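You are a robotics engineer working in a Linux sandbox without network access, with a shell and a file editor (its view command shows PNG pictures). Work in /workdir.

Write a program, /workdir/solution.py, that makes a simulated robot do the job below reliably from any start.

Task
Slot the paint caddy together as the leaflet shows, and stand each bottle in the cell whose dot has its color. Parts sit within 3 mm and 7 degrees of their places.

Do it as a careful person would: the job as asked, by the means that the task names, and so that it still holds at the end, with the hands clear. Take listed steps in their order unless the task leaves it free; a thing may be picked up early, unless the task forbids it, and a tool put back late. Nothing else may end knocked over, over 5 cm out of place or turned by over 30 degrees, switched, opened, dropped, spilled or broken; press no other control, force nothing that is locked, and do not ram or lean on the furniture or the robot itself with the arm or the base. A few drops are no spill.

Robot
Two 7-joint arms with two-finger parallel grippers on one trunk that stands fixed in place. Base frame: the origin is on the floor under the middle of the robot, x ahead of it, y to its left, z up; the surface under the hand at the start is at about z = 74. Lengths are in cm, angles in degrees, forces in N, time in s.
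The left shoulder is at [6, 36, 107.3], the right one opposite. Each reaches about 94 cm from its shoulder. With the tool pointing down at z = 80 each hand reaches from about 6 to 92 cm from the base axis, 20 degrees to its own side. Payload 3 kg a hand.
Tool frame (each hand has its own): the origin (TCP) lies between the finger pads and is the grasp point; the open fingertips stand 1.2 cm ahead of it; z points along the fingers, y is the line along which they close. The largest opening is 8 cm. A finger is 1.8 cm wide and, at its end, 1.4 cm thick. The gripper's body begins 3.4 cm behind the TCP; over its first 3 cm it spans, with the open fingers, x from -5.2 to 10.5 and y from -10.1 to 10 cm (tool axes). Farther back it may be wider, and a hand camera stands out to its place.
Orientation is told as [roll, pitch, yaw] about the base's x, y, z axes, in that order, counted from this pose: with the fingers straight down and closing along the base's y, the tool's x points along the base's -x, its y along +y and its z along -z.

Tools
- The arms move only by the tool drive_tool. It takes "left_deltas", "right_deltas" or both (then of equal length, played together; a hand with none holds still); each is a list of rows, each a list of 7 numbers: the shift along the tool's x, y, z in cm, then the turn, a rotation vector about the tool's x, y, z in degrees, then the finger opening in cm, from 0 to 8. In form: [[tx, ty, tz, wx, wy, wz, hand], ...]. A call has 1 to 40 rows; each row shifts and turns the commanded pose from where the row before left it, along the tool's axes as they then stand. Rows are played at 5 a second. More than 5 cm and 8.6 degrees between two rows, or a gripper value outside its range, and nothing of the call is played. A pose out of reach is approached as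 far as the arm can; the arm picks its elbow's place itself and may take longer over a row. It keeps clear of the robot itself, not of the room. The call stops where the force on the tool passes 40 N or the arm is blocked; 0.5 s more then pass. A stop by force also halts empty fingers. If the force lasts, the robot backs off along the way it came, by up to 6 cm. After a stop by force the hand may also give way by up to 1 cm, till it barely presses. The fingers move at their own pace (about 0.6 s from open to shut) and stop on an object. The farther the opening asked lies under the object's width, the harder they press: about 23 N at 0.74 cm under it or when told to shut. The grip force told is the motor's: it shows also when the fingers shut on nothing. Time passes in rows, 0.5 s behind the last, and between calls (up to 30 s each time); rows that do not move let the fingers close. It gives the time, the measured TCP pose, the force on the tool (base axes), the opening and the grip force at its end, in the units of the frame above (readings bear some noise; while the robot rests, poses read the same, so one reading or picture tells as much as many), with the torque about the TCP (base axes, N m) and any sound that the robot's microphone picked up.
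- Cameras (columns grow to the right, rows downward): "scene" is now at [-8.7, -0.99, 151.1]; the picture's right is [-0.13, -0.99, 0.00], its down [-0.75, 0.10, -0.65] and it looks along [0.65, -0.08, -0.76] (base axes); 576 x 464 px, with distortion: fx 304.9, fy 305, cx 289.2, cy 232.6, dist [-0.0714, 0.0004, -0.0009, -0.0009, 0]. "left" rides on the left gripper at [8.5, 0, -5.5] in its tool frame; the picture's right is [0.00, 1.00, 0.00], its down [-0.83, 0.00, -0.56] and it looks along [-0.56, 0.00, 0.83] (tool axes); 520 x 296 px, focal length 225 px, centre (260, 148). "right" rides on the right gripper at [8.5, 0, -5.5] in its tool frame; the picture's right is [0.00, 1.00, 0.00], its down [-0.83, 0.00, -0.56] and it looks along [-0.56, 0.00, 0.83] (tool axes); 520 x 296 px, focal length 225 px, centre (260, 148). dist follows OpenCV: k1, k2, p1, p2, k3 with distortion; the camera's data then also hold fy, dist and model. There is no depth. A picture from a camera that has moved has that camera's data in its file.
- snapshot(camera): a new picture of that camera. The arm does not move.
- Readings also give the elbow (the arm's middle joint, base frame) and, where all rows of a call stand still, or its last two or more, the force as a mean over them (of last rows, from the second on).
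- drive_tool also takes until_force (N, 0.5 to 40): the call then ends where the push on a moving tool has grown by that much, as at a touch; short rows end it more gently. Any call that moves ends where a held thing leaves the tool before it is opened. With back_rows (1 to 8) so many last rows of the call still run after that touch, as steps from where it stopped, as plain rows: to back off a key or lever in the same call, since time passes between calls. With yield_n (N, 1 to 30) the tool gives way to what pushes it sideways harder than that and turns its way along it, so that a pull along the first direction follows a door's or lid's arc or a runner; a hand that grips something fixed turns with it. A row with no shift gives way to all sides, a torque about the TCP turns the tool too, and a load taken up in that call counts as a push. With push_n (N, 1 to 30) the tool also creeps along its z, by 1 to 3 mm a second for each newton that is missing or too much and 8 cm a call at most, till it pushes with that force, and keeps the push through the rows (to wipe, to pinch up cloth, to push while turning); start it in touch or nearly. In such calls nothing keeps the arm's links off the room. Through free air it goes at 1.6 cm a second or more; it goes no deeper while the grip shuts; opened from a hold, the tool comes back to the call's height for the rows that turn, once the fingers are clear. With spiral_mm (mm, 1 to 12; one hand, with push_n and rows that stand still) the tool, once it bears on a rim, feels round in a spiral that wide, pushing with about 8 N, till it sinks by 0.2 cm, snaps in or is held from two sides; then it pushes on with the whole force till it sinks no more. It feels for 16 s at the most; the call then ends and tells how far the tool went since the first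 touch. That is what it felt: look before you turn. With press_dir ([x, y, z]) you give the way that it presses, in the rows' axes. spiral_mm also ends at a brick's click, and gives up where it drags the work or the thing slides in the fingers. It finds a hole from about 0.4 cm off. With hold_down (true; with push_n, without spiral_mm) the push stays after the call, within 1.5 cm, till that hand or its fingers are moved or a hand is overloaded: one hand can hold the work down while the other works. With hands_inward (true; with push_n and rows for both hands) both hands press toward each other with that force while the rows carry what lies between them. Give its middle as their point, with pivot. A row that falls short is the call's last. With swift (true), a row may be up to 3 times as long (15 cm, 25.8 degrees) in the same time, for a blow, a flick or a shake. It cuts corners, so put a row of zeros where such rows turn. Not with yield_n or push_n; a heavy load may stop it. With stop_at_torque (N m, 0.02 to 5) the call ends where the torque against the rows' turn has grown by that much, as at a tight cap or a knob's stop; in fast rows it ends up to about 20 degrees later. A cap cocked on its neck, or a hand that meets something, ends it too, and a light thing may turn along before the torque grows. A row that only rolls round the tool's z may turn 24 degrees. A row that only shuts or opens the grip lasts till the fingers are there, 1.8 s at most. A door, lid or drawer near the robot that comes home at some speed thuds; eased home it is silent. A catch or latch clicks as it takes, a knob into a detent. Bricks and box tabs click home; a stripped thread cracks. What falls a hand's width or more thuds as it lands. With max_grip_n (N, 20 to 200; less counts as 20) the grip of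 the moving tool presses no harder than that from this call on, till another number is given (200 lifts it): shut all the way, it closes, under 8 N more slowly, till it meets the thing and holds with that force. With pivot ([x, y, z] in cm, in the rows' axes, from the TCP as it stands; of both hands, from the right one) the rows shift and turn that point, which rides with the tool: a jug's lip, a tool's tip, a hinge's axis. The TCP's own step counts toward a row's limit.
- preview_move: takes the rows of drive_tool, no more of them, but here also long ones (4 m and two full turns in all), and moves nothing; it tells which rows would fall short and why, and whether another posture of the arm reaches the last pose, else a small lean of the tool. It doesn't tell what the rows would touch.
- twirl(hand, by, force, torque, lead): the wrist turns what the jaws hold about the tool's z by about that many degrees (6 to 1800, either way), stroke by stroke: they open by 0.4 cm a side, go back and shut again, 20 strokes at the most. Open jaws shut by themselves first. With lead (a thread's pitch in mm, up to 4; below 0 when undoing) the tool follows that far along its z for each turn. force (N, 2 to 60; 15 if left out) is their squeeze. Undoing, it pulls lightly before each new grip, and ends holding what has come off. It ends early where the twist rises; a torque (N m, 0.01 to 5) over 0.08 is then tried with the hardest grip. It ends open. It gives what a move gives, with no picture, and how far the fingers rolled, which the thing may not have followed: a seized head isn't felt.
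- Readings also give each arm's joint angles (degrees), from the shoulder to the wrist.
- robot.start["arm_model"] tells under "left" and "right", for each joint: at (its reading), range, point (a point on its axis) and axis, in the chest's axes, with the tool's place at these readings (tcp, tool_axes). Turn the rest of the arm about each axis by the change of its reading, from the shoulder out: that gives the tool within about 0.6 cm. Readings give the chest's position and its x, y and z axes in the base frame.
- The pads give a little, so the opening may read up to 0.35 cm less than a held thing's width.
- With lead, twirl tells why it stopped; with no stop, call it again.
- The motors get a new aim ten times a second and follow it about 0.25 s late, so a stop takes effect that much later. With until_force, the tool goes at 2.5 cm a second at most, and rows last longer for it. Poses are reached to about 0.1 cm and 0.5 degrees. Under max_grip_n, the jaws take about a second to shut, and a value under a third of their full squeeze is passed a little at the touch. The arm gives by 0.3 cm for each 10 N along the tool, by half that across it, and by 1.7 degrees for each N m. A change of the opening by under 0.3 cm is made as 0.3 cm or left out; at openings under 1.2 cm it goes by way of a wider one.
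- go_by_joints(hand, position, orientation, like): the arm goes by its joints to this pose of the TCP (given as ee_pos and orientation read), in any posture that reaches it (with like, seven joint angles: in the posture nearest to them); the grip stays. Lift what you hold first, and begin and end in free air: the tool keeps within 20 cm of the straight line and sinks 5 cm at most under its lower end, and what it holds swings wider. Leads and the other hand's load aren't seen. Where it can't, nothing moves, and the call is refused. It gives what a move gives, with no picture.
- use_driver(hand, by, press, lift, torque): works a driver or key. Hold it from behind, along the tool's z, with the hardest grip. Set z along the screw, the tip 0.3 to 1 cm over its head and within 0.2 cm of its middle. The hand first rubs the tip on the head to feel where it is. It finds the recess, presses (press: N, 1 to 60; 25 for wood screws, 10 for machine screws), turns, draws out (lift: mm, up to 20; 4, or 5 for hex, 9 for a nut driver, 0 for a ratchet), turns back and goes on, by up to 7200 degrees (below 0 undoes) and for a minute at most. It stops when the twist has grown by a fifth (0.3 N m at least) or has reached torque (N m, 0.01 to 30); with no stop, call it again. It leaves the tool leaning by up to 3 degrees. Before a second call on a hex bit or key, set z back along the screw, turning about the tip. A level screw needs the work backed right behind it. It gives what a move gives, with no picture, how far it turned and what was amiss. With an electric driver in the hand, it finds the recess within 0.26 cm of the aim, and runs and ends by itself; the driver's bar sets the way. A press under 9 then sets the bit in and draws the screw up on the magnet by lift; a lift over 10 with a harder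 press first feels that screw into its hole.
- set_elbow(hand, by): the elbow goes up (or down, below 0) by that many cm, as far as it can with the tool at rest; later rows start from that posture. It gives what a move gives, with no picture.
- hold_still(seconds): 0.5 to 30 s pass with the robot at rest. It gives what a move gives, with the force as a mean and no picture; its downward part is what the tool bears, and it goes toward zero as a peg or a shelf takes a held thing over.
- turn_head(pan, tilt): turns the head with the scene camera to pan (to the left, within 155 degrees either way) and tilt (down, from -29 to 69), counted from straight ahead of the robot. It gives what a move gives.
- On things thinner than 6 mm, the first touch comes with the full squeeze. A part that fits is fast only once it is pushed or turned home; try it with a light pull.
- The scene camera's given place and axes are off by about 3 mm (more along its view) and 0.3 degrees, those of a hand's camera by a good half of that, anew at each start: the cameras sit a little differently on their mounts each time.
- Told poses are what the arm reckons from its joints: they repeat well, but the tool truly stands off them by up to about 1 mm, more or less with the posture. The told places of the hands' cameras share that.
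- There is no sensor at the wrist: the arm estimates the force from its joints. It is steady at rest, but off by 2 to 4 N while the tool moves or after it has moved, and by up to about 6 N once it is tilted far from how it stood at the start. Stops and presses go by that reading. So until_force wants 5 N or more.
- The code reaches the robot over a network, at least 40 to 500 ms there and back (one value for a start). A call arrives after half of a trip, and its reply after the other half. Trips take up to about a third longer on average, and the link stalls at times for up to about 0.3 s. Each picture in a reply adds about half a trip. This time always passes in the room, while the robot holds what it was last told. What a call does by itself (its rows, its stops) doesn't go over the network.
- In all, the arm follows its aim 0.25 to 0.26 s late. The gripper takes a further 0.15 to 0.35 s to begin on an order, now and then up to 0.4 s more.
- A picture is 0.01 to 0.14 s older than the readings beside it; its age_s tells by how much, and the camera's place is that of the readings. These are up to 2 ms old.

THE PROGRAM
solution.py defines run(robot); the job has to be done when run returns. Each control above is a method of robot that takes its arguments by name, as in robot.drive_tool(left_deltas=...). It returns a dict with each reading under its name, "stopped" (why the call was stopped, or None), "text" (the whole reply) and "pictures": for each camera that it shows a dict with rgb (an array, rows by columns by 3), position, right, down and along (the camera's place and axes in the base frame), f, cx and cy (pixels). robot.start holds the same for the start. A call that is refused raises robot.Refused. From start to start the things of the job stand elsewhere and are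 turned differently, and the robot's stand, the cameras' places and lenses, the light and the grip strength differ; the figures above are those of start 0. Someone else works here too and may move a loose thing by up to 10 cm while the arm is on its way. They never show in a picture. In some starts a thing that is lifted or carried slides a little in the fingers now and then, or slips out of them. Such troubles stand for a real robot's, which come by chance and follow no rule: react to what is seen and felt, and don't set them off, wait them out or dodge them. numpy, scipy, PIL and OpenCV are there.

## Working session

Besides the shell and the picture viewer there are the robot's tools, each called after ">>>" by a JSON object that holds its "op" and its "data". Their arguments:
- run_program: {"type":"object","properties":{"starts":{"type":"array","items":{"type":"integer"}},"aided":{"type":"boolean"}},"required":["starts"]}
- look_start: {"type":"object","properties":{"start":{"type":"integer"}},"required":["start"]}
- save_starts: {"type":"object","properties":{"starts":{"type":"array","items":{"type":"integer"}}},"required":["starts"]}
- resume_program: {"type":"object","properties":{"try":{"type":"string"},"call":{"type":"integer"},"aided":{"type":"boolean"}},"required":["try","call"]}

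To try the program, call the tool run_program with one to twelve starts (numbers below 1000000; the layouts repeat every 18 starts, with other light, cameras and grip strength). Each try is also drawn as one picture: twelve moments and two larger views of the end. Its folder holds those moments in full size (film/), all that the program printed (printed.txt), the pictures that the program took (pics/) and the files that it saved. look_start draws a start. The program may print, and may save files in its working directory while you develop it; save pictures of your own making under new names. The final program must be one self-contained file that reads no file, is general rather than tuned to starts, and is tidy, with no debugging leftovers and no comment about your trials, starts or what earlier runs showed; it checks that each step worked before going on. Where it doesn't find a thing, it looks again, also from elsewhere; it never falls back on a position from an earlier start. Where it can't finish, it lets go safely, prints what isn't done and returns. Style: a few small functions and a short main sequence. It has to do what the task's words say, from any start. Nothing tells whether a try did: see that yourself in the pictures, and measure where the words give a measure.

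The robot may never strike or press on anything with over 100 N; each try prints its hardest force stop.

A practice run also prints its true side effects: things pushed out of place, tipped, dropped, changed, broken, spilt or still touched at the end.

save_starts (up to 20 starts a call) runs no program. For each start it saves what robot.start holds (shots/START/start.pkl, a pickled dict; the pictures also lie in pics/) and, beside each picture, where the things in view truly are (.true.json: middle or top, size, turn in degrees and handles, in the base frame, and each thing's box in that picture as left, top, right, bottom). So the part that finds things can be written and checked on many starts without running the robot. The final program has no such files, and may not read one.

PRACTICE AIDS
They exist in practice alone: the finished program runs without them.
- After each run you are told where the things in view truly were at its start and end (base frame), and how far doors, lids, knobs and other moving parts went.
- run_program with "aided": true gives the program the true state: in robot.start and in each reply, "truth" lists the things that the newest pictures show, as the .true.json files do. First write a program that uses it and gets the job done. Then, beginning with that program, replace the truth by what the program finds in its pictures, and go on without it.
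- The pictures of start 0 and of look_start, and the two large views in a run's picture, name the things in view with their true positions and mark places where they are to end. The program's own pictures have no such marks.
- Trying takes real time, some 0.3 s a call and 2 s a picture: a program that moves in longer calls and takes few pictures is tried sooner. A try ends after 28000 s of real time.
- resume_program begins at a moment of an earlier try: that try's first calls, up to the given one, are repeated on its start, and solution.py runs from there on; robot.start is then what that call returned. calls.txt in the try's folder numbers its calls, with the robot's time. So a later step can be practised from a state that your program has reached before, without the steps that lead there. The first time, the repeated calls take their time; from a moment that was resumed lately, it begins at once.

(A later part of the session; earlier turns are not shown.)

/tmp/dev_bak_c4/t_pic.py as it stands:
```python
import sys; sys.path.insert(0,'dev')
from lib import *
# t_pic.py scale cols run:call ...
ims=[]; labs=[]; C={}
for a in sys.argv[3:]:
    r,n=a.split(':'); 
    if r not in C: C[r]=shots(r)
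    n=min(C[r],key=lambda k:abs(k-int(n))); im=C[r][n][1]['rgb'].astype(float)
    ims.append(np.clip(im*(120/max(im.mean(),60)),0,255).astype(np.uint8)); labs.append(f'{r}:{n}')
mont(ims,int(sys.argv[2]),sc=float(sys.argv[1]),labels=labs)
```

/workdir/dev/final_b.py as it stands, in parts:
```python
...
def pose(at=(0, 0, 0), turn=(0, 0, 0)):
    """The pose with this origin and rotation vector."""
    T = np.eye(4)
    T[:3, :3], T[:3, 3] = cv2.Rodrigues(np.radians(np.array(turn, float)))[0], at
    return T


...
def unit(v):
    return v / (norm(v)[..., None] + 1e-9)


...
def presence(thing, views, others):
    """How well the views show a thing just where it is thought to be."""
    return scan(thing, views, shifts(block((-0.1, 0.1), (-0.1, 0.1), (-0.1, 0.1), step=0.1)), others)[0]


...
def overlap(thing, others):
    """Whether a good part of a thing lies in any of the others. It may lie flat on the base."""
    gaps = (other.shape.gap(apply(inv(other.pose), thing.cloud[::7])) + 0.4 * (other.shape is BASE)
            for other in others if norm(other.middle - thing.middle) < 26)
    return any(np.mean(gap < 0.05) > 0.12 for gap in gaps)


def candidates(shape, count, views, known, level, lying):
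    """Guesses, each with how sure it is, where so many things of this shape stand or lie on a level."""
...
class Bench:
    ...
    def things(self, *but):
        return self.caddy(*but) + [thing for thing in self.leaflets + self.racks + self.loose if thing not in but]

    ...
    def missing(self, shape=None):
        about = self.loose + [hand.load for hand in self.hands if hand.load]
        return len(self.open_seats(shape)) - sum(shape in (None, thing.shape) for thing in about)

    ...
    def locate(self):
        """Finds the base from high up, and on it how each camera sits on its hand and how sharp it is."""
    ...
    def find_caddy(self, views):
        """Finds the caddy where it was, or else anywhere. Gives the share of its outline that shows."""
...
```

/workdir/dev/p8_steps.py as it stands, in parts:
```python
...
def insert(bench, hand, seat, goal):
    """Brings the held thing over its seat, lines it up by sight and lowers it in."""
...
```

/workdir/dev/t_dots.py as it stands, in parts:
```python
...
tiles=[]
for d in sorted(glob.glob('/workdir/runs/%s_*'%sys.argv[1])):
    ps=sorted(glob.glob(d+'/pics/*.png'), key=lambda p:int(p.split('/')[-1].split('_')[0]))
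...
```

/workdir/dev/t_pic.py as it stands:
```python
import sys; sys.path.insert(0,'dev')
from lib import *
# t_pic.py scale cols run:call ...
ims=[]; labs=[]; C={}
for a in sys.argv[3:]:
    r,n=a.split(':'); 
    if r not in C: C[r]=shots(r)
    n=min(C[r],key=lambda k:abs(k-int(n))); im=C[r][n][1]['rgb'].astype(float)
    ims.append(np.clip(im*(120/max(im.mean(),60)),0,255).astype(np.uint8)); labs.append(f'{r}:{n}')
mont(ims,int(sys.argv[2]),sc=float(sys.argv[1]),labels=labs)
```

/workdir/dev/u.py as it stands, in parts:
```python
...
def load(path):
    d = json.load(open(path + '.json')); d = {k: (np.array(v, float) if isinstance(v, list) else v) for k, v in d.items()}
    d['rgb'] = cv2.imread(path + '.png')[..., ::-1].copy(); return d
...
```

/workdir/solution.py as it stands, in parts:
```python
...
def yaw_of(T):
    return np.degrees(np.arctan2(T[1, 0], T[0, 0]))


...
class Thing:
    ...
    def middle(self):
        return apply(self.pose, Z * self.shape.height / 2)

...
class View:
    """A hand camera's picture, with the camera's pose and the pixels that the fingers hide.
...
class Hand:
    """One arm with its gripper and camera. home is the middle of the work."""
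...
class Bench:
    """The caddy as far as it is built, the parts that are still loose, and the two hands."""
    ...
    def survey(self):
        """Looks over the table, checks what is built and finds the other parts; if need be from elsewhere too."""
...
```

View /workdir/runs/032_start183/film.png

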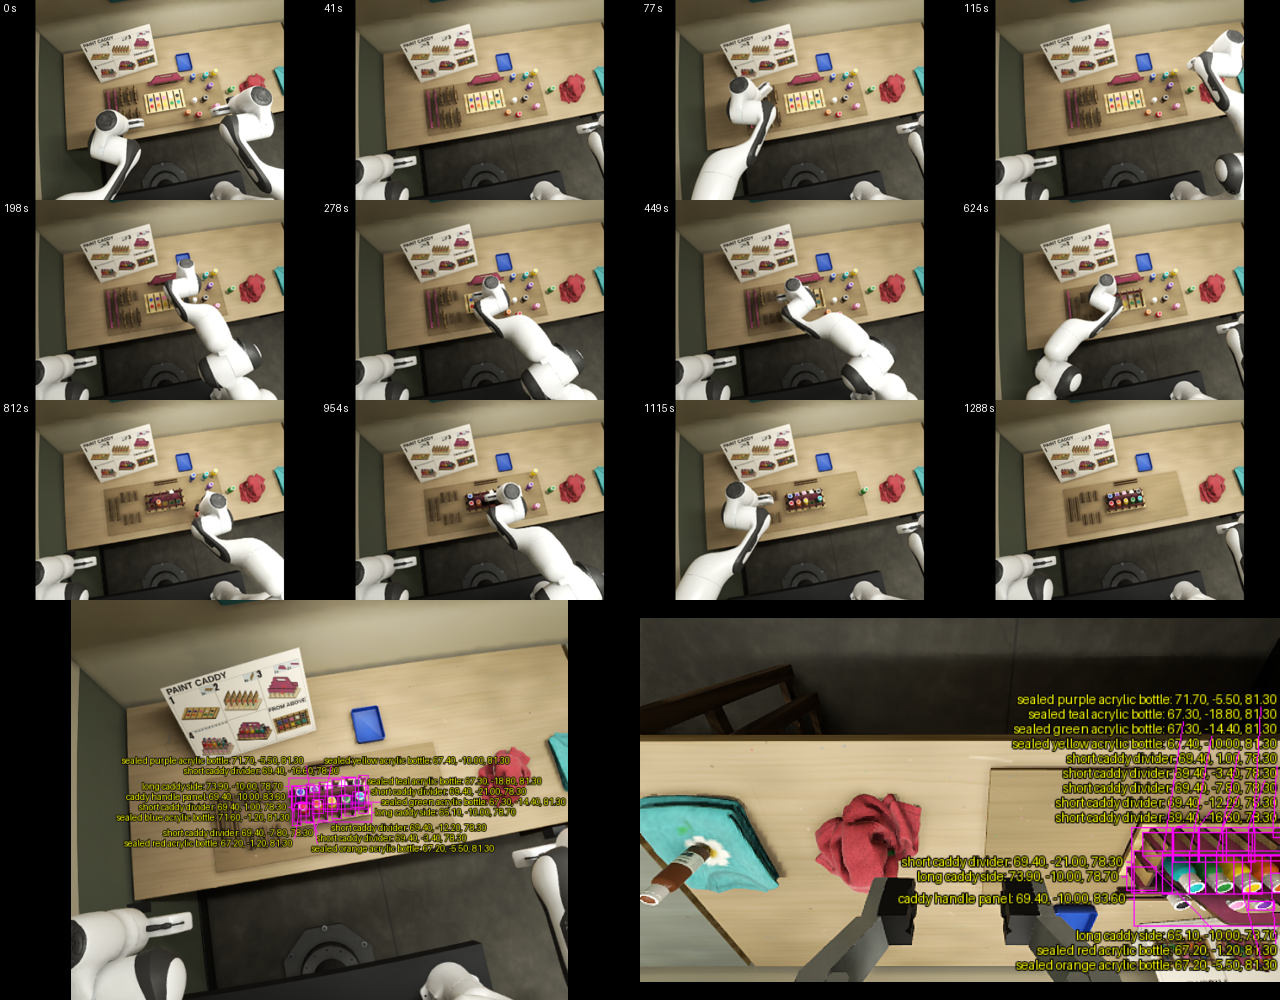

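```bash
cd /workdir && sed -n '/^def shots/,/^def /p' dev/lib.py | head -20; python3 dev/t_pic.py 1.2 2 032_start183:221 032_start183:232 032_start183:257 032_start183:261
```

```text
def shots(run):
    """call number -> (camera, picture, readings, truth)"""
    out = {}
    for n, cam, p, rd, tr in pickle.load(open(f'runs/{run}/log.pkl', 'rb')):
        p['rgb'] = cv2.imdecode(p['rgb'], 1); out[n] = (cam, p, rd, tr)
    return out
def survey(s, tags, cache={}):Traceback (most recent call last):
  File "/workdir/dev/t_pic.py", line 7, in <module>
    if r not in C: C[r]=shots(r)
                        ~~~~~^^^
  File "/workdir/dev/lib.py", line 21, in shots
    for n, cam, p, rd, tr in pickle.load(open(f'runs/{run}/log.pkl', 'rb')):
                                         ~~~~^^^^^^^^^^^^^^^^^^^^^^^^^^^^^
FileNotFoundError: [Errno 2] No such file or directory: 'runs/032_start183/log.pkl'
```

```bash
cd /workdir && ls runs/032_start183/pics | grep png | tr '\n' ' ' | cut -c1-1500; python3 - <<'EOF'
import glob,json,cv2,numpy as np
calls=[l.split() for l in open('/workdir/runs/032_start183/calls.txt')]
snaps=[int(c[0]) for c in calls if c[-1]=='snapshot']
ps=sorted(glob.glob('/workdir/runs/032_start183/pics/*.png'), key=lambda p:int(p.split('/')[-1].split('_')[0]))
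print(len(snaps),len(ps))
ps=ps[len(ps)-len(snaps):]
t=[]
for n in (206,221,232,257):
    p=ps[snaps.index(n)]; j=json.load(open(p[:-3]+'json')); print(n,p,np.round(j['position'],1))
    im=cv2.resize(cv2.imread(p),None,fx=1.25,fy=1.25,interpolation=cv2.INTER_CUBIC); cv2.putText(im,str(n),(3,16),0,0.6,(0,255,255),2); t.append(im)
cv2.imwrite('/workdir/v/a.png',np.vstack([np.hstack(t[:2]),np.hstack(t[2:])]))
EOF
```

```text
000_left.png 000_right.png 000_scene.png 004_left.png 005_right.png 011_right.png 017_right.png 021_right.png 027_left.png 033_left.png 039_left.png 041_left.png 045_left.png 049_left.png 053_left.png 059_right.png 063_right.png 067_right.png 069_right.png 072_right.png 074_right.png 082_right.png 088_right.png 096_right.png 098_right.png 106_right.png 112_right.png 116_right.png 125_right.png 128_right.png 134_right.png 137_right.png 141_right.png 145_right.png 147_right.png 153_right.png 157_left.png 161_left.png 165_left.png 167_left.png 173_left.png 175_left.png 180_left.png 191_left.png 194_left.png 197_left.png 201_left.png 205_right.png 208_right.png 212_right.png 214_right.png 216_right.png 218_right.png 221_right.png 225_right.png 228_right.png 230_right.png 237_right.png 240_left.png 244_left.png 248_left.png 250_left.png 256_left.png 260_right.png 269_left.png 272_left.png 276_left.png 279_left.png 283_right.png 286_right.png 290_right.png 292_right.png 294_right.png 296_right.png 299_left.png 304_left.png 309_left.png 311_left.png 319_left.png 323_left.png 327_left.png 332_left.png 334_left.png 341_left.png 346_right.png 351_right.png 354_right.png 356_right.png 362_right.png 364_right.png 368_right.png 374_right.png 376_right.png 386_right.png 390_right.png 394_right.png 396_right.png 404_right.png 408_right.png 412_right.png 414_right.png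 421_right.png 426_right.png 430_right.png 432_right.png 438_right.png 442_right.png 446_right.png 448_right.png 455_right.png
148 151
206 /workdir/runs/032_start183/pics/244_left.png [68.2 17.5 85.3]
221 /workdir/runs/032_start183/pics/260_right.png [ 48.2 -38.5  91.8]
232 /workdir/runs/032_start183/pics/272_left.png [ 67.5   5.8 105.5]
257 /workdir/runs/032_start183/pics/299_left.png [52.6 17.4 90.5]
```

View /workdir/v/a.png

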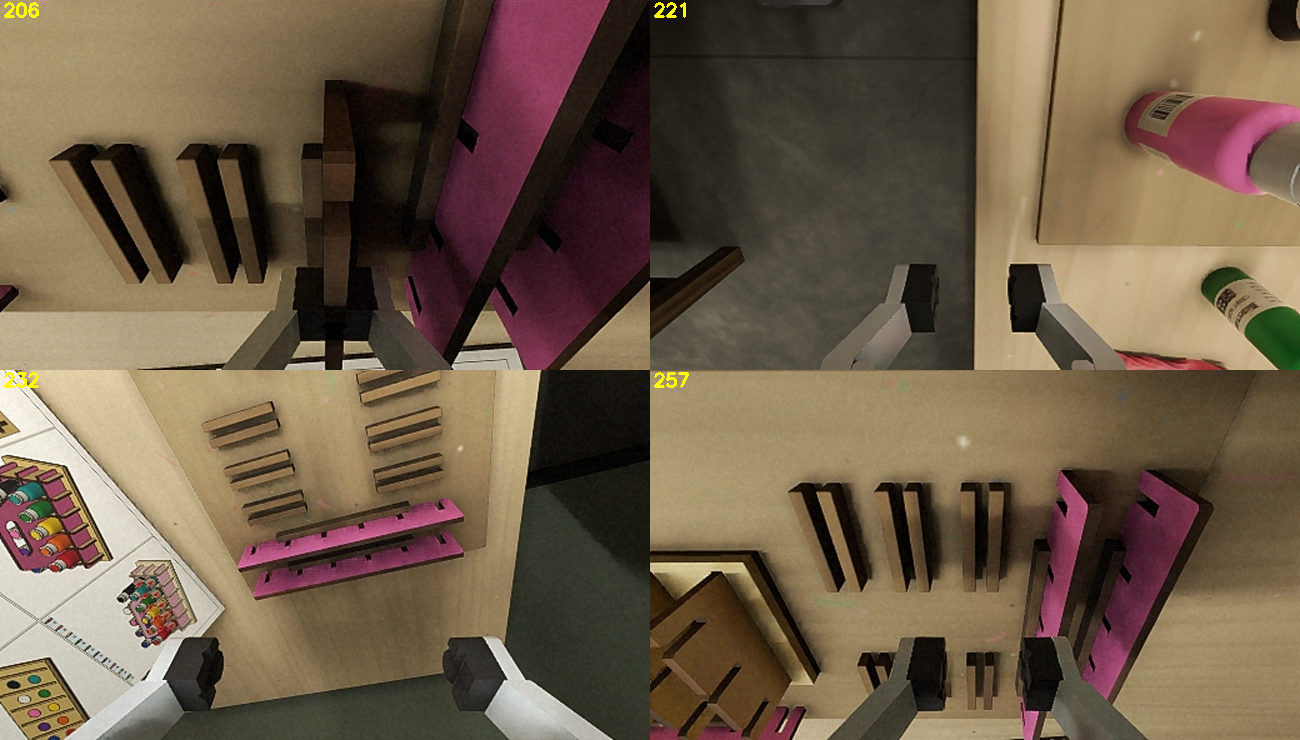

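```bash
cd /workdir && ls shots | tr '\n' ' '; cat runs/032_start183/pics/041_left.json | head -c 700; echo; cat > dev/t_replay.py <<'EOF'
# t_replay.py rundir : the first survey of a clean run, from its saved pictures
import sys, glob, json, pickle, importlib.util, numpy as np, cv2
def load(path='/workdir/solution.py'):
    spec=importlib.util.spec_from_file_location('S',path); S=importlib.util.module_from_spec(spec); spec.loader.exec_module(S); return S
def pictures(d):
    ps=sorted(glob.glob(d+'/pics/*.png'), key=lambda p:int(p.split('/')[-1].split('_')[0]))
    return [p for p in ps if not p.split('/')[-1].startswith('000')]
def pic(p):
    j=json.load(open(p[:-3]+'json')); j={k:(np.array(v) if isinstance(v,list) else v) for k,v in j.items()}
    j['rgb']=cv2.imread(p)[...,::-1].copy(); return j
def bench_of(S,d):
    class R: start=pickle.load(open(sorted(glob.glob('/workdir/shots/*/start.pkl'))[0],'rb'))
    queue=pictures(d)
    def look(hand):
        p=queue.pop(0); assert hand.side in p,(p,hand.side)
        return S.View(pic(p),hand.mount,hand.gain,8.0)
    S.Hand.look=look; S.Hand.travel=lambda *a:None; S.Bench.call=lambda *a:None
    return S.Bench(R),queue
if __name__=='__main__':
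    S=load(); b,q=bench_of(S,sys.argv[1])
    acc=S.Bench.accept
    def accept(self,found,least):
        n=len(self.loose); acc(self,found,least)
        for sure,t in sorted(found,key=lambda r:-r[0])[:len(self.loose)-n+4]:
            print('  ',t.shape.name,'%.2f'%sure,t.middle.round(1),'%.0f'%S.yaw_of(t.pose),'*' if t in self.loose else '')
    S.Bench.accept=accept
    b.survey(); print(b.home,b.area,q[0])
EOF
python3 dev/t_replay.py runs/032_start183
```

```text
0 1 10 11 12 13 14 15 16 17 2 3 4 5 6 7 8 9 {"position": [56.35, -7.98, 103.98], "right": [0.0023, 1.0, 0.0003], "down": [0.7184, -0.0018, 0.6956], "along": [0.6956, -0.0015, -0.7184], "f": 225.0, "cx": 260.0, "cy": 148.0, "age_s": 0.024}
   handle 0.55 [ 82.4 -12.9  82.3] -90 *
   handle 0.30 [ 81.7 -13.   82.6] -86 
   handle 0.15 [67.7 12.3 82.2] -0 
   handle 0.14 [70.4 12.2 82.2] 0 
   handle 0.13 [69.   9.7 82.3] -0 
   divider 0.55 [76.7 13.  77.9] 0 *
   divider 0.54 [76.7  8.5 77.9] 0 *
   divider 0.51 [76.7 17.5 77.8] 0 *
   divider 0.50 [61.7  8.5 77.9] 0 *
   divider 0.49 [61.7 17.5 77.9] 0 *
   divider 0.47 [61.7 13.  77.8] 0 *
   divider 0.23 [ 53.  -26.4  77.8] -90 
   divider 0.21 [81.1 17.5 77.7] -0 
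   divider 0.18 [71.4 14.1 77.7] 88 
   divider 0.18 [ 52.7 -28.   77.6] -87 
   side 0.61 [69.9 22.  77.4] 0 *
   side 0.49 [ 53.  -35.4  77.2] -90 *
   side 0.48 [69.9 26.5 77.5] 0 
   side 0.45 [65.5 22.  77.4] 0 
   side 0.42 [ 53.  -29.1  77.3] -90 
   side 0.36 [65.5 26.4 77.5] 0 
   bottle 0.77 [ 72.9 -40.2  79.8] -0 *
   bottle 0.77 [ 72.9 -40.2  79.7] 0 
   bottle 0.75 [ 80.9 -30.5  79.9] 0 *
   bottle 0.74 [ 68.4 -54.   78.9] -0 *
   bottle 0.71 [ 80.4 -39.1  79.8] 0 *
   bottle 0.70 [ 58.4 -22.4  79.8] -0 *
   bottle 0.67 [ 65.3 -34.9  79.8] 1 *
   bottle 0.66 [ 59.1 -40.9  79.7] 0 *
   bottle 0.66 [ 59.  -40.9  79.7] -0 
   bottle 0.66 [ 55.9 -28.7  79.8] -0 *
   bottle 0.61 [ 81.5 -45.5  79.8] -0 *
   bottle 0.59 [ 81.6 -45.5  79.7] 0 
   bottle 0.54 [ 80.6 -39.2  79.6] 0 
   bottle 0.50 [ 65.1 -27.9  79.9] -0 *
[69.67405084 -9.98377007 76.06316979] (array([ 52.70317239, -47.75714432]), array([83.20581063, 22.32921909])) runs/032_start183/pics/082_right.png
```

```bash
cd /workdir && nproc && ls -d runs/02[5-9]_* runs/03* | wc -l && cat > dev/t_margin.py <<'EOF'
# t_margin.py : weakest true and strongest false find of the first survey, for saved runs; keeps views and finds
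import sys, glob, pickle, os, numpy as np, cv2
os.environ['OMP_NUM_THREADS']='1'; cv2.setNumThreads(1)
sys.path.insert(0,'/workdir/dev')
from t_replay import *
from multiprocessing import Pool
B=[(54.4,0),(69.4,-5),(59.4,-5),(69.4,-10),(69.4,0),(59.4,0),(59.4,-10),(74.4,-5),(59.4,-5),(64.4,-5),(69.4,-5),(69.4,5),(64.4,5),(59.4,5),(59.4,10),(59.4,0),(54.4,-5),(59.4,5)]
OFF={'divider':[(x,y) for x in (-7.7,7.3) for y in (18.5,23,27.5)],'side':[(0.5,32),(0.5,36.5)],'handle':[(13,-3)]}
def one(d):
    try:
        S=load(); b,q=bench_of(S,d); s=int(d.split('start')[-1])%18; out={}; acc=S.Bench.accept; n0=len(q)
        def accept(self,found,least):
            acc(self,found,least)
            name=found[0][1].shape.name if found else None
            if name in OFF and name not in out:
                dist=lambda t:min(np.hypot(*(t.middle[:2]-B[s]-o)) for o in OFF[name])
                real=[]
                for o in OFF[name]:
                    real.append(max([sure for sure,t in found if np.hypot(*(t.middle[:2]-B[s]-o))<0.8],default=0))
                reals=[t for _,t in found if dist(t)<0.8]
                false=max([(sure,tuple((t.middle[:2]-B[s]).round(1).tolist())) for sure,t in found if dist(t)>0.8 and not S.overlap(t,reals)],default=(0,()))
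                out[name]=(min(real),false)
        S.Bench.accept=accept
        b.survey()
        return '%s L%-2d views %d '%(d.split('/')[-1],s,n0-len(q))+' | '.join('%s %.2f vs %.2f %s%s'%(k[0],r,f[0],f[1],' !!' if r-f[0]<0.08 else '') for k,(r,f) in out.items())
    except Exception as e: return d+' '+repr(e)[:100]
if __name__=='__main__':
    ds=[d for a in sys.argv[1:] for d in sorted(glob.glob('/workdir/runs/%s_*'%a))]
    with Pool(os.cpu_count(),maxtasksperchild=1) as p:
        for r in p.imap(one,ds): print(r,flush=True)
EOF
time python3 dev/t_margin.py 028 029 030 031 032
```

```text
2
90
028_start148 L4  views 18 h 0.50 vs 0.16 (-17.1, -17.5) | d 0.49 vs 0.20 (-16.7, -32.5) | s 0.53 vs 0.00 ()
028_start149 L5  views 18 h 0.53 vs 0.20 (-16.6, -14.5) | d 0.45 vs 0.22 (2.0, 24.9) | s 0.51 vs 0.27 (-16.6, -14.6)
028_start150 L6  views 18 h 0.56 vs 0.16 (-3.2, 22.2) | d 0.46 vs 0.19 (-16.8, -27.2) | s 0.54 vs 0.26 (-16.8, -7.1)
028_start151 L7  views 18 h 0.50 vs 0.15 (-0.5, 19.6) | d 0.51 vs 0.22 (-16.5, -25.9) | s 0.53 vs 0.25 (-17.1, 1.8)
028_start152 L8  views 18 h 0.53 vs 0.14 (-3.1, 22.1) | d 0.42 vs 0.22 (-16.5, -33.1) | s 0.51 vs 0.00 ()
028_start153 L9  views 18 h 0.54 vs 0.15 (-4.4, 25.3) | d 0.50 vs 0.24 (1.9, 24.9) | s 0.54 vs 0.32 (-16.4, -9.8)
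028_start154 L10 views 18 h 0.52 vs 0.16 (-0.2, 19.8) | d 0.46 vs 0.20 (-16.5, -20.1) | s 0.52 vs 0.00 ()
028_start155 L11 views 18 h 0.52 vs 0.17 (-14.6, -39.9) | d 0.48 vs 0.21 (1.6, 24.4) | s 0.55 vs 0.33 (-17.0, -2.6)
028_start156 L12 views 18 h 0.50 vs 0.15 (-3.0, 22.3) | d 0.48 vs 0.22 (-16.5, -22.4) | s 0.51 vs 0.00 ()
028_start157 L13 views 18 h 0.51 vs 0.22 (-17.0, -15.2) | d 0.46 vs 0.27 (-16.9, -20.0) | s 0.52 vs 0.22 (-17.0, 1.5)
028_start158 L14 views 18 h 0.54 vs 0.21 (-16.3, -18.0) | d 0.47 vs 0.22 (-16.8, -21.3) | s 0.52 vs 0.37 (-16.4, -24.8)
028_start159 L15 views 18 h 0.51 vs 0.16 (-1.7, 22.0) | d 0.46 vs 0.23 (2.0, 24.7) | s 0.53 vs 0.00 ()
029_start148 L4  views 18 h 0.50 vs 0.16 (-2.0, 22.2) | d 0.48 vs 0.19 (-17.0, -25.6) | s 0.51 vs 0.19 (-17.0, -23.1)
029_start151 L7  views 18 h 0.52 vs 0.14 (-0.6, 19.5) | d 0.50 vs 0.27 (-16.5, -30.2) | s 0.53 vs 0.00 ()
029_start152 L8  views 18 h 0.51 vs 0.14 (-0.5, 19.4) | d 0.43 vs 0.21 (-16.5, -31.3) | s 0.50 vs 0.35 (-16.3, -26.7)
029_start154 L10 views 18 h 0.54 vs 0.15 (-0.2, 19.8) | d 0.46 vs 0.23 (-16.8, -24.4) | s 0.52 vs 0.00 ()
029_start155 L11 views 18 h 0.52 vs 0.14 (-16.9, -7.2) | d 0.48 vs 0.22 (1.7, 24.4) | s 0.56 vs 0.00 ()
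029_start160 L16 views 18 h 0.52 vs 0.21 (-16.8, -15.4) | d 0.46 vs 0.26 (-16.3, -20.8) | s 0.52 vs 0.37 (-16.3, -25.3)
029_start161 L17 views 18 h 0.54 vs 0.19 (-16.6, -3.5) | d 0.49 vs 0.21 (1.5, 24.2) | s 0.52 vs 0.00 ()
029_start162 L0  views 18 h 0.52 vs 0.14 (-16.8, -16.9) | d 0.48 vs 0.19 (-16.6, -20.7) | s 0.53 vs 0.00 ()
029_start163 L1  views 18 h 0.54 vs 0.15 (-1.8, 22.1) | d 0.47 vs 0.22 (-16.4, -31.4) | s 0.52 vs 0.00 ()
029_start164 L2  views 18 h 0.51 vs 0.17 (-1.9, 22.1) | d 0.47 vs 0.17 (-16.7, 32.2) | s 0.52 vs 0.23 (-17.0, -24.0)
029_start165 L3  views 18 h 0.54 vs 0.15 (-0.5, 19.1) | d 0.48 vs 0.26 (-16.8, -27.9) | s 0.52 vs 0.46 (-16.4, -26.2) !!
029_start166 L4  views 18 h 0.53 vs 0.15 (-2.9, 22.2) | d 0.48 vs 0.22 (1.7, 24.4) | s 0.54 vs 0.34 (-16.4, -17.8)
030_start100 L10 views 18 h 0.53 vs 0.17 (-2.1, 21.9) | d 0.46 vs 0.23 (-16.7, -25.0) | s 0.53 vs 0.00 ()
030_start102 L12 views 18 h 0.53 vs 0.15 (-2.4, 22.4) | d 0.47 vs 0.22 (2.0, 24.9) | s 0.54 vs 0.41 (-16.4, -26.7)
030_start105 L15 views 18 h 0.52 vs 0.16 (-0.1, 19.9) | d 0.46 vs 0.17 (-16.6, -17.8) | s 0.54 vs 0.00 ()
030_start110 L2  views 18 h 0.53 vs 0.20 (-17.2, -8.1) | d 0.46 vs 0.23 (1.9, 24.9) | s 0.50 vs 0.00 ()
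030_start115 L7  views 18 h 0.50 vs 0.14 (-0.6, 19.2) | d 0.50 vs 0.21 (1.9, 24.7) | s 0.54 vs 0.00 ()
030_start117 L9  views 28 h 0.54 vs 0.22 (-16.5, -28.7) | d 0.00 vs 0.00 () !! | s 0.52 vs 0.37 (-16.3, -25.4)
030_start151 L7  views 18 h 0.51 vs 0.14 (-5.0, 24.3) | d 0.50 vs 0.25 (-16.5, -31.0) | s 0.53 vs 0.00 ()
030_start154 L10 views 18 h 0.54 vs 0.14 (-1.9, 22.3) | d 0.43 vs 0.24 (-16.4, -20.0) | s 0.51 vs 0.00 ()
030_start163 L1  views 18 h 0.55 vs 0.15 (-1.9, 22.1) | d 0.47 vs 0.22 (1.9, 24.7) | s 0.50 vs 0.00 ()
030_start70 L16 views 18 h 0.51 vs 0.15 (-1.9, 22.4) | d 0.48 vs 0.23 (-16.5, -27.3) | s 0.51 vs 0.00 ()
030_start91 L1  views 18 h 0.53 vs 0.14 (-2.7, 22.5) | d 0.47 vs 0.21 (-16.6, -30.4) | s 0.51 vs 0.00 ()
Still running in the background as job /tmp/bash_jobs.1000/abe70fe1193d (pid 13881).
```

```bash
tail -n +37 /tmp/bash_jobs.1000/abe70fe1193d/stdout; cd /workdir; python3 dev/t_replay.py runs/030_start117 | head -50
```

```text
030_start91 L1  views 18 h 0.53 vs 0.14 (-2.7, 22.5) | d 0.47 vs 0.21 (-16.6, -30.4) | s 0.51 vs 0.00 ()
030_start94 L4  views 18 h 0.49 vs 0.17 (-1.8, 22.2) | d 0.47 vs 0.24 (-16.7, -29.1) | s 0.50 vs 0.00 ()
031_start167 L5  views 18 h 0.56 vs 0.19 (-16.4, -18.9) | d 0.48 vs 0.19 (-16.3, -23.0) | s 0.54 vs 0.00 ()
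031_start168 L6  views 18 h 0.53 vs 0.15 (-3.1, 21.9) | d 0.47 vs 0.24 (-17.0, -26.5) | s 0.53 vs 0.00 ()
031_start169 L7  views 18 h 0.49 vs 0.16 (-1.8, 22.3) | d 0.48 vs 0.24 (-16.4, -27.8) | s 0.54 vs 0.26 (-17.1, -3.4)
031_start170 L8  views 18 h 0.54 vs 0.17 (-1.9, 22.0) | d 0.51 vs 0.20 (1.8, 24.6) | s 0.54 vs 0.32 (-16.5, -22.3)
031_start171 L9  views 18 h 0.53 vs 0.21 (-16.7, -27.0) | d 0.49 vs 0.24 (-16.7, -28.1) | s 0.54 vs 0.37 (-16.4, -26.2)
031_start172 L10 views 28 h 0.53 vs 0.16 (-16.8, -13.7) | d 0.45 vs 0.26 (-16.9, -25.0) | s 0.52 vs 0.36 (-16.4, -13.1)
031_start173 L11 views 18 h 0.49 vs 0.15 (-14.8, -39.9) | d 0.44 vs 0.20 (-17.1, -19.5) | s 0.47 vs 0.26 (-17.1, -12.1)
031_start174 L12 views 18 h 0.51 vs 0.17 (-1.7, 22.1) | d 0.45 vs 0.21 (2.0, 25.0) | s 0.50 vs 0.24 (-16.6, -20.7)
031_start175 L13 views 18 h 0.53 vs 0.16 (-0.9, -40.5) | d 0.48 vs 0.28 (-16.7, -20.8) | s 0.52 vs 0.00 ()
031_start176 L14 views 18 h 0.55 vs 0.23 (-16.8, -13.7) | d 0.51 vs 0.21 (2.0, 24.8) | s 0.53 vs 0.43 (-16.4, -23.6)
031_start179 L17 views 18 h 0.55 vs 0.17 (-17.0, -12.5) | d 0.50 vs 0.19 (-16.6, -21.9) | s 0.52 vs 0.25 (-16.8, -13.0)
031_start182 L2  views 18 h 0.53 vs 0.15 (-0.1, 19.8) | d 0.44 vs 0.20 (-16.6, -18.2) | s 0.51 vs 0.33 (-16.3, -24.1)
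032_start183 L3  views 18 h 0.55 vs 0.15 (-1.7, 22.3) | d 0.47 vs 0.23 (-16.4, -16.4) | s 0.48 vs 0.49 (-16.4, -25.4) !!
032_start184 L4  views 18 h 0.49 vs 0.17 (-16.3, -18.0) | d 0.48 vs 0.21 (-16.8, -31.7) | s 0.54 vs 0.22 (-17.0, 7.3)
032_start185 L5  views 18 h 0.54 vs 0.19 (-16.8, -9.3) | d 0.47 vs 0.20 (1.9, 24.6) | s 0.52 vs 0.41 (-16.5, -23.6)
032_start186 L6  views 18 h 0.57 vs 0.15 (-2.0, 21.9) | d 0.45 vs 0.21 (1.8, 24.4) | s 0.49 vs 0.22 (-16.7, 1.2)
032_start187 L7  views 18 h 0.52 vs 0.16 (-2.0, 22.1) | d 0.50 vs 0.26 (-16.6, -29.7) | s 0.54 vs 0.00 ()
032_start188 L8  views 18 h 0.52 vs 0.17 (-3.2, 22.2) | d 0.46 vs 0.22 (1.7, 24.4) | s 0.55 vs 0.00 ()
032_start189 L9  views 18 h 0.51 vs 0.00 () | d 0.49 vs 0.28 (-16.8, -29.4) | s 0.50 vs 0.39 (-16.5, -25.4)
032_start190 L10 views 18 h 0.55 vs 0.17 (-1.8, 22.2) | d 0.51 vs 0.21 (1.8, 24.7) | s 0.52 vs 0.00 ()
032_start191 L11 views 18 h 0.55 vs 0.16 (-1.6, 22.1) | d 0.51 vs 0.23 (1.8, 22.9) | s 0.54 vs 0.39 (-16.5, -25.7)
032_start192 L12 views 18 h 0.49 vs 0.16 (-1.9, 22.1) | d 0.48 vs 0.28 (-16.9, -28.7) | s 0.51 vs 0.28 (-16.9, -24.3)
032_start193 L13 views 18 h 0.53 vs 0.16 (-0.9, -40.4) | d 0.48 vs 0.30 (-16.9, -19.2) | s 0.53 vs 0.32 (-16.8, -25.5)
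032_start194 L14 views 18 h 0.54 vs 0.20 (-16.5, -4.2) | d 0.46 vs 0.26 (-16.3, -21.0) | s 0.51 vs 0.41 (-16.3, -23.4)
   handle 0.54 [77.5 -8.  82.2] 90 *
   handle 0.34 [77.6 -8.2 82.2] 89 
   handle 0.22 [ 47.9 -33.7  82.2] 89 
   handle 0.14 [62.8 17.3 82.2] 0 
   handle 0.14 [47.7 -9.7 82.2] -88 
   divider 0.55 [71.7 13.6 77.7] -0 *
   divider 0.52 [71.7 18.1 77.7] 0 *
   divider 0.51 [56.7 13.6 77.8] 0 *
   divider 0.48 [71.7 22.6 77.7] -0 *
   divider 0.46 [56.7 22.6 77.8] 0 *
   divider 0.34 [61.1 18.1 77.8] 0 
   divider 0.31 [61.1 22.6 77.7] 0 
   divider 0.24 [52.3 22.6 77.8] 0 
   side 0.61 [64.9 27.1 77.4] 0 *
   side 0.52 [64.9 31.6 77.4] 0 *
   side 0.45 [60.5 27.1 77.3] 0 
   side 0.38 [60.5 31.6 77.4] 0 
   side 0.37 [ 48.1 -30.4  77.2] -90 
   side 0.36 [ 48.1 -31.7  77.3] -90 
   bottle 0.75 [ 51.5 -15.6  79.8] -0 *
   bottle 0.73 [ 54.5 -24.   79.8] -0 *
   bottle 0.72 [ 49.  -35.   79.8] -0 *
   bottle 0.70 [ 65.8 -50.9  78.9] 0 *
   bottle 0.68 [ 75.6 -25.7  79.8] 0 *
   bottle 0.66 [ 67.3 -27.   79.8] 0 *
   bottle 0.66 [ 78.6 -32.3  79.7] 0 *
   bottle 0.64 [ 55.6 -36.7  79.8] -0 *
   bottle 0.64 [ 78.7 -32.2  79.6] 0 
   bottle 0.61 [ 75.7 -25.7  79.6] 0 
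   bottle 0.60 [ 58.2 -43.1  79.9] 0 *
   bottle 0.55 [ 55.7 -36.8  79.5] 0 
   bottle 0.54 [ 60.8 -21.5  79.8] -0 *
   bottle 0.52 [ 54.5 -24.2  79.4] 0 
   divider 0.51 [56.7 18.1 77.8] 0 *
   divider 0.34 [61.1 18.1 77.8] 0 
   divider 0.26 [52.3 18.  77.8] 0 
[64.70560351 -4.80066851 76.20939551] (array([ 47.3530442 , -44.76621632]), array([80.29779152, 31.93496966])) runs/030_start117/pics/115_right.png
```

```bash
cd /workdir && cat > dev/t_cross.py <<'EOF'
import sys, glob, pickle, os, time, numpy as np, cv2
os.environ['OMP_NUM_THREADS']='1'; cv2.setNumThreads(1)
sys.path.insert(0,'/workdir/dev')
from t_margin import *
def one(d):
    S=load(); b,q=bench_of(S,d); s=int(d.split('start')[-1])%18; lines=[d]
    b.locate(); views=[b.hands[k].look() for k,*_ in S.OVER_TABLE]; b.find_caddy(views)
    seek=S.seek; S.seek=lambda t,v,o,reach,*a,**k: seek(t,v,o,4.8 if reach==3 else reach,*a,**k)
    full=S.outline_of
    def part(t,keep):
        def cut(view,things,others):
            tab=full(view,things,others); return tab[keep(np.abs(tab[:,3:6]@t.pose[:3,0]))]
        S.outline_of=cut; r=S.presence(t,views,b.things()); S.outline_of=full; return r
    for shape in (S.HANDLE,S.DIVIDER,S.SIDE):
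        t0=time.process_time(); found=S.candidates(shape,b.missing(shape)+14,views,b.things(),S.MAT,False); t0=time.process_time()-t0
        found.sort(key=lambda r:-r[0]); real=[]; false=[]
        for sure,t in found:
            dist=min(np.hypot(*(t.middle[:2]-B[s]-o)) for o in OFF[shape.name])
            if sure>0.22 and not S.overlap(t,[r[2] for r in real]):
                (real if dist<0.8 else false).append((sure-0.04,part(t,lambda c:c<0.7),t))
        lines.append('   %s %.1fs real '%(shape.name,t0)+' '.join('%.2f/%.2f'%r[:2] for r in real)+'  false '+' '.join('%.2f/%.2f'%r[:2] for r in false[:4]))
        b.accept([(x-0.04,t) for x,t in found if abs(t.middle[0]-b.home[0])<14],0.36)
    return '\n'.join(lines)
if __name__=='__main__':
    with Pool(2,maxtasksperchild=1) as p:
        for r in p.imap(one,['/workdir/runs/%s_start%s'%tuple(a.split('_')) for a in sys.argv[1:]]): print(r,flush=True)
EOF
time python3 dev/t_cross.py 029_165 030_102 030_117 031_172 031_173 031_176 032_183 032_185 032_189 032_191 032_194 028_152 030_154 032_188
```

```text
/workdir/runs/029_start165
   handle 6.5s real 0.54/0.43  false 
   divider 6.0s real 0.57/0.52 0.53/0.57 0.52/0.51 0.51/0.49 0.48/0.51 0.48/0.53  false 0.26/0.26 0.26/0.20 0.25/0.20 0.24/0.24
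   side 6.7s real 0.64/0.42 0.52/0.28  false 0.46/0.45 0.44/0.47 0.40/0.64 0.38/0.33
/workdir/runs/030_start102
   handle 6.4s real 0.53/0.43  false 0.35/0.38 0.35/0.39 0.25/0.25
   divider 6.2s real 0.57/0.55 0.55/0.59 0.53/0.52 0.51/0.51 0.50/0.56 0.47/0.51  false 0.22/0.23 0.22/0.32 0.20/0.28 0.20/0.13
   side 7.0s real 0.63/0.45 0.54/0.29  false 0.39/0.49 0.38/0.64 0.37/0.64 0.37/0.60
/workdir/runs/030_start117
   handle 6.3s real 0.54/0.40  false 0.22/0.22
   divider 5.9s real 0.55/0.52 0.52/0.54 0.51/0.48 0.48/0.51 0.46/0.48  false 0.27/0.21 0.25/0.19 0.25/0.15 0.23/0.14
   side 6.5s real 0.61/0.42 0.52/0.25  false 0.37/0.45 0.36/0.42 0.30/0.58 0.29/0.62
/workdir/runs/031_start172
   handle 6.6s real 0.53/0.39  false 
   divider 6.0s real 0.53/0.51 0.51/0.51 0.49/0.45 0.46/0.44 0.45/0.46 0.45/0.46  false 0.26/0.17 0.25/0.17 0.25/0.30 0.25/0.28
   side 6.8s real 0.59/0.37 0.52/0.25  false 0.36/0.34 0.36/0.34 0.34/0.49 0.34/0.45
/workdir/runs/031_start173
   handle 6.4s real 0.49/0.38  false 0.35/0.40 0.34/0.44
   divider 6.1s real 0.49/0.48 0.48/0.48 0.47/0.48 0.46/0.50 0.46/0.41 0.44/0.44  false 0.28/0.22 0.23/0.25 0.23/0.26 0.23/0.24
   side 6.5s real 0.56/0.37 0.47/0.26  false 0.37/0.65 0.37/0.59 0.35/0.65 0.35/0.60
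/workdir/runs/031_start176
   handle 6.4s real 0.54/0.45  false 0.34/0.39 0.24/0.27 0.19/0.24
   divider 6.0s real 0.58/0.58 0.56/0.59 0.55/0.51 0.51/0.49 0.51/0.56 0.51/0.53  false 0.28/0.20 0.21/0.23 0.19/0.26 0.19/0.16
   side 6.5s real 0.64/0.44 0.53/0.29  false 0.43/0.54 0.40/0.53 0.37/0.64 0.36/0.46
/workdir/runs/032_start183
   handle 6.0s real 0.55/0.44  false 0.33/0.38
   divider 5.5s real 0.55/0.58 0.54/0.55 0.51/0.54 0.50/0.49 0.49/0.50 0.47/0.46  false 0.23/0.16 0.21/0.16 0.21/0.22
   side 6.7s real 0.61/0.45 0.48/0.28  false 0.49/0.55 0.45/0.49 0.38/0.66 0.33/0.46
/workdir/runs/032_start185
   handle 5.9s real 0.54/0.42  false 
   divider 5.4s real 0.53/0.49 0.50/0.46 0.49/0.52 0.48/0.45 0.48/0.48 0.47/0.49  false 0.22/0.28 0.21/0.12 0.20/0.21 0.19/0.22
   side 6.2s real 0.59/0.38 0.52/0.25  false 0.41/0.55 0.37/0.49 0.35/0.58 0.35/0.65
/workdir/runs/032_start189
   handle 5.7s real 0.51/0.37  false 0.35/0.41 0.35/0.39 0.34/0.40 0.20/0.18
   divider 5.3s real 0.51/0.54 0.50/0.48 0.50/0.51 0.50/0.49 0.50/0.49 0.49/0.47  false 0.25/0.19 0.22/0.21 0.21/0.13 0.21/0.18
   side 6.1s real 0.55/0.41 0.50/0.28  false 0.39/0.52 0.39/0.59 0.39/0.54 0.39/0.54
/workdir/runs/032_start191
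   handle 6.0s real 0.55/0.44  false 0.35/0.39
   divider 5.5s real 0.54/0.60 0.54/0.55 0.53/0.52 0.52/0.51 0.52/0.53 0.51/0.54  false 0.25/0.25 0.23/0.19 0.23/0.29 0.20/0.26
   side 6.1s real 0.62/0.41 0.54/0.30  false 0.40/0.41 0.39/0.35 0.39/0.51 0.36/0.62
/workdir/runs/032_start194
   handle 6.1s real 0.54/0.42  false 0.22/0.26 0.20/0.24 0.20/0.28 0.18/0.21
   divider 5.9s real 0.54/0.52 0.53/0.55 0.48/0.45 0.47/0.45 0.47/0.51 0.46/0.43  false 0.28/0.24 0.26/0.20 0.25/0.12 0.23/0.18
   side 6.4s real 0.62/0.42 0.51/0.26  false 0.41/0.51 0.34/0.63 0.34/0.46 0.33/0.58
/workdir/runs/028_start152
   handle 6.2s real 0.53/0.45  false 
   divider 5.8s real 0.52/0.50 0.47/0.44 0.45/0.45 0.44/0.41 0.43/0.45 0.42/0.41  false 0.24/0.25 0.22/0.15 0.22/0.28 0.20/0.17
   side 6.5s real 0.60/0.35 0.51/0.23  false 0.32/0.63 0.32/0.56 0.31/0.63 0.31/0.55
/workdir/runs/030_start154
   handle 5.8s real 0.54/0.42  false 0.33/0.35 0.32/0.39
   divider 5.6s real 0.54/0.51 0.50/0.46 0.49/0.50 0.46/0.43 0.44/0.44 0.43/0.45  false 0.24/0.17 0.23/0.16 0.22/0.25 0.21/0.13
   side 6.0s real 0.59/0.36 0.51/0.23  false 0.35/0.61 0.35/0.61 0.35/0.57 0.35/0.61
/workdir/runs/032_start188
   handle 6.1s real 0.51/0.38  false 
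   divider 5.5s real 0.53/0.50 0.51/0.57 0.50/0.45 0.49/0.47 0.47/0.46 0.46/0.48  false 0.25/0.29 0.23/0.31 0.22/0.33 0.22/0.22
   side 6.0s real 0.61/0.40 0.55/0.28  false 0.33/0.59 0.33/0.67 0.33/0.54 0.32/0.52
real	2m49.899s
user	5m32.475s
sys	0m3.045s
```

```bash
cd /workdir && cat > dev/t_cross.py <<'EOF'
import sys, glob, pickle, os, time, numpy as np, cv2
os.environ['OMP_NUM_THREADS']='1'; cv2.setNumThreads(1)
sys.path.insert(0,'/workdir/dev')
from t_margin import *
def one(d):
    S=load(); b,q=bench_of(S,d); s=int(d.split('start')[-1])%18; lines=[d]
    b.locate(); views=[b.hands[k].look() for k,*_ in S.OVER_TABLE]; b.find_caddy(views)
    def part(t,lim):
        return S.presence(t,[v for v in views if abs(S.unit(v.eye-t.middle)@t.pose[:3,1])>lim],b.things())
    for shape in (S.HANDLE,S.DIVIDER,S.SIDE):
        found=S.candidates(shape,b.missing(shape)+14,views,b.things(),S.MAT,False)
        found.sort(key=lambda r:-r[0]); real=[]; false=[]
        far=sum(abs(t.middle[0]-b.home[0])>15 for _,t in found)
        for sure,t in found:
            dist=min(np.hypot(*(t.middle[:2]-B[s]-o)) for o in OFF[shape.name])
            if sure>0.22 and not S.overlap(t,[r[-1] for r in real]):
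                (real if dist<0.8 else false).append((sure,part(t,0.1),part(t,0.2),t))
        lines.append('   %s %d/%d real '%(shape.name[0],far,len(found))+' '.join('%.2f/%.2f/%.2f'%r[:3] for r in real[-3:])+'  false '+' '.join('%.2f/%.2f/%.2f'%r[:3] for r in false[:4]))
        b.accept([(x-0.04,t) for x,t in found if abs(t.middle[0]-b.home[0])<14],0.36)
    return '\n'.join(lines)
if __name__=='__main__':
    with Pool(2,maxtasksperchild=1) as p:
        for r in p.imap(one,['/workdir/runs/%s_start%s'%tuple(a.split('_')) for a in sys.argv[1:]]): print(r,flush=True)
EOF
time python3 dev/t_cross.py 029_165 030_102 030_117 031_173 031_176 032_183 032_185 032_189 028_152 030_154
```

```text
/workdir/runs/029_start165
   h 7/15 real 0.58/0.58/0.58  false 
   d 10/20 real 0.55/0.55/0.53 0.52/0.50/0.50 0.52/0.51/0.51  false 0.30/0.27/0.27 0.29/0.37/0.00 0.28/0.28/0.28 0.25/0.18/0.00
   s 12/16 real 0.68/0.68/0.68 0.56/0.56/0.56  false 0.50/0.39/0.00 0.48/0.34/0.34 0.44/0.21/0.21 0.43/0.19/0.19
/workdir/runs/030_start102
   h 9/15 real 0.57/0.57/0.57  false 0.39/0.37/0.00 0.39/0.31/0.00 0.33/0.03/0.03 0.29/0.06/0.06
   d 9/20 real 0.55/0.55/0.53 0.54/0.52/0.52 0.51/0.50/0.50  false 0.26/0.29/0.32 0.26/0.26/0.26 0.24/0.16/0.00 0.22/0.18/0.18
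   s 11/16 real 0.67/0.67/0.67 0.58/0.58/0.58  false 0.45/0.14/0.00 0.43/0.14/0.14 0.42/0.21/0.21 0.41/0.07/0.07
/workdir/runs/030_start117
   h 9/15 real 0.58/0.58/0.58  false 0.26/0.17/0.00
   d 12/20 real 0.55/0.56/0.56 0.52/0.50/0.50 0.50/0.47/0.47  false 0.29/0.29/0.29 0.29/0.21/0.21 0.29/0.06/0.06 0.25/0.25/0.25
   s 12/16 real 0.65/0.65/0.64 0.56/0.56/0.55  false 0.41/0.21/0.21 0.40/0.21/0.21 0.33/0.13/0.13 0.33/0.15/0.15
/workdir/runs/031_start173
   h 7/15 real 0.53/0.53/0.53  false 0.39/0.34/0.18 0.38/0.34/0.18
   d 12/20 real 0.50/0.50/0.47 0.50/0.48/0.48 0.48/0.46/0.46  false 0.32/0.32/0.32 0.27/0.27/0.25 0.25/0.32/0.21 0.24/0.26/0.00
   s 13/16 real 0.60/0.60/0.59 0.51/0.51/0.51  false 0.43/0.23/0.23 0.41/0.22/0.22 0.41/0.08/0.08 0.41/0.42/0.23
/workdir/runs/031_start176
   h 10/15 real 0.59/0.59/0.59  false 0.38/0.32/-0.00 0.27/0.27/0.27 0.23/0.11/0.11 0.23/0.10/0.10
   d 9/20 real 0.55/0.55/0.54 0.55/0.54/0.54 0.55/0.53/0.53  false 0.32/0.32/0.32 0.25/0.28/0.31 0.23/0.23/0.23 0.23/0.22/0.22
   s 12/16 real 0.68/0.68/0.68 0.57/0.57/0.57  false 0.47/0.21/0.21 0.44/0.13/0.13 0.41/0.29/0.01 0.41/0.37/0.21
/workdir/runs/032_start183
   h 7/15 real 0.59/0.59/0.59  false 
   d 10/20 real 0.54/0.55/0.55 0.53/0.51/0.51 0.51/0.51/0.49  false 0.27/0.25/0.25 0.25/0.25/0.25 0.25/0.25/0.25 0.24/0.24/0.24
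   s 12/16 real 0.65/0.65/0.65 0.52/0.52/0.51  false 0.53/0.38/0.38 0.46/0.32/0.32 0.42/0.19/0.19 0.42/0.09/0.09
/workdir/runs/032_start185
   h 8/15 real 0.58/0.58/0.58  false 0.23/0.10/0.10
   d 10/20 real 0.52/0.52/0.50 0.52/0.49/0.49 0.51/0.50/0.50  false 0.26/0.26/0.26 0.24/0.27/0.30 0.23/0.17/0.00 0.23/0.17/0.00
   s 12/16 real 0.63/0.63/0.62 0.56/0.56/0.55  false 0.45/0.25/0.25 0.43/0.16/0.16 0.41/0.23/0.23 0.40/0.30/0.00
/workdir/runs/032_start189
   h 13/15 real 0.55/0.55/0.55  false 0.39/0.38/0.13 0.39/0.39/0.06 0.38/0.34/0.11
   d 13/20 real 0.54/0.54/0.52 0.54/0.52/0.52 0.53/0.50/0.50  false 0.32/0.11/0.11 0.26/0.00/0.00 0.25/0.27/0.30 0.25/0.29/0.29
   s 14/16 real 0.59/0.65/0.64 0.54/0.54/0.53  false 0.43/0.42/0.11 0.43/0.20/0.20 0.43/0.38/0.00 0.42/0.39/0.17
/workdir/runs/028_start152
   h 8/15 real 0.57/0.57/0.57  false 
   d 10/20 real 0.48/0.48/0.45 0.47/0.45/0.45 0.46/0.44/0.44  false 0.26/0.19/0.19 0.26/0.05/0.05 0.26/0.26/0.26 0.24/0.09/0.09
   s 10/16 real 0.64/0.64/0.63 0.55/0.55/0.54  false 0.37/0.36/0.26 0.35/0.22/0.22 0.35/0.36/0.28 0.35/0.00/0.00
/workdir/runs/030_start154
   h 10/15 real 0.58/0.58/0.58  false 0.36/0.32/0.24 0.35/0.35/0.15
   d 11/20 real 0.50/0.50/0.47 0.48/0.46/0.46 0.47/0.46/0.46  false 0.28/0.28/0.28 0.27/0.30/0.30 0.26/0.00/0.00 0.25/0.24/0.00
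   s 12/16 real 0.63/0.63/0.62 0.55/0.55/0.54  false 0.39/0.24/0.24 0.39/0.27/0.27 0.39/0.34/0.21 0.38/0.17/0.17
real	1m53.782s
user	3m40.291s
sys	0m4.767s
```

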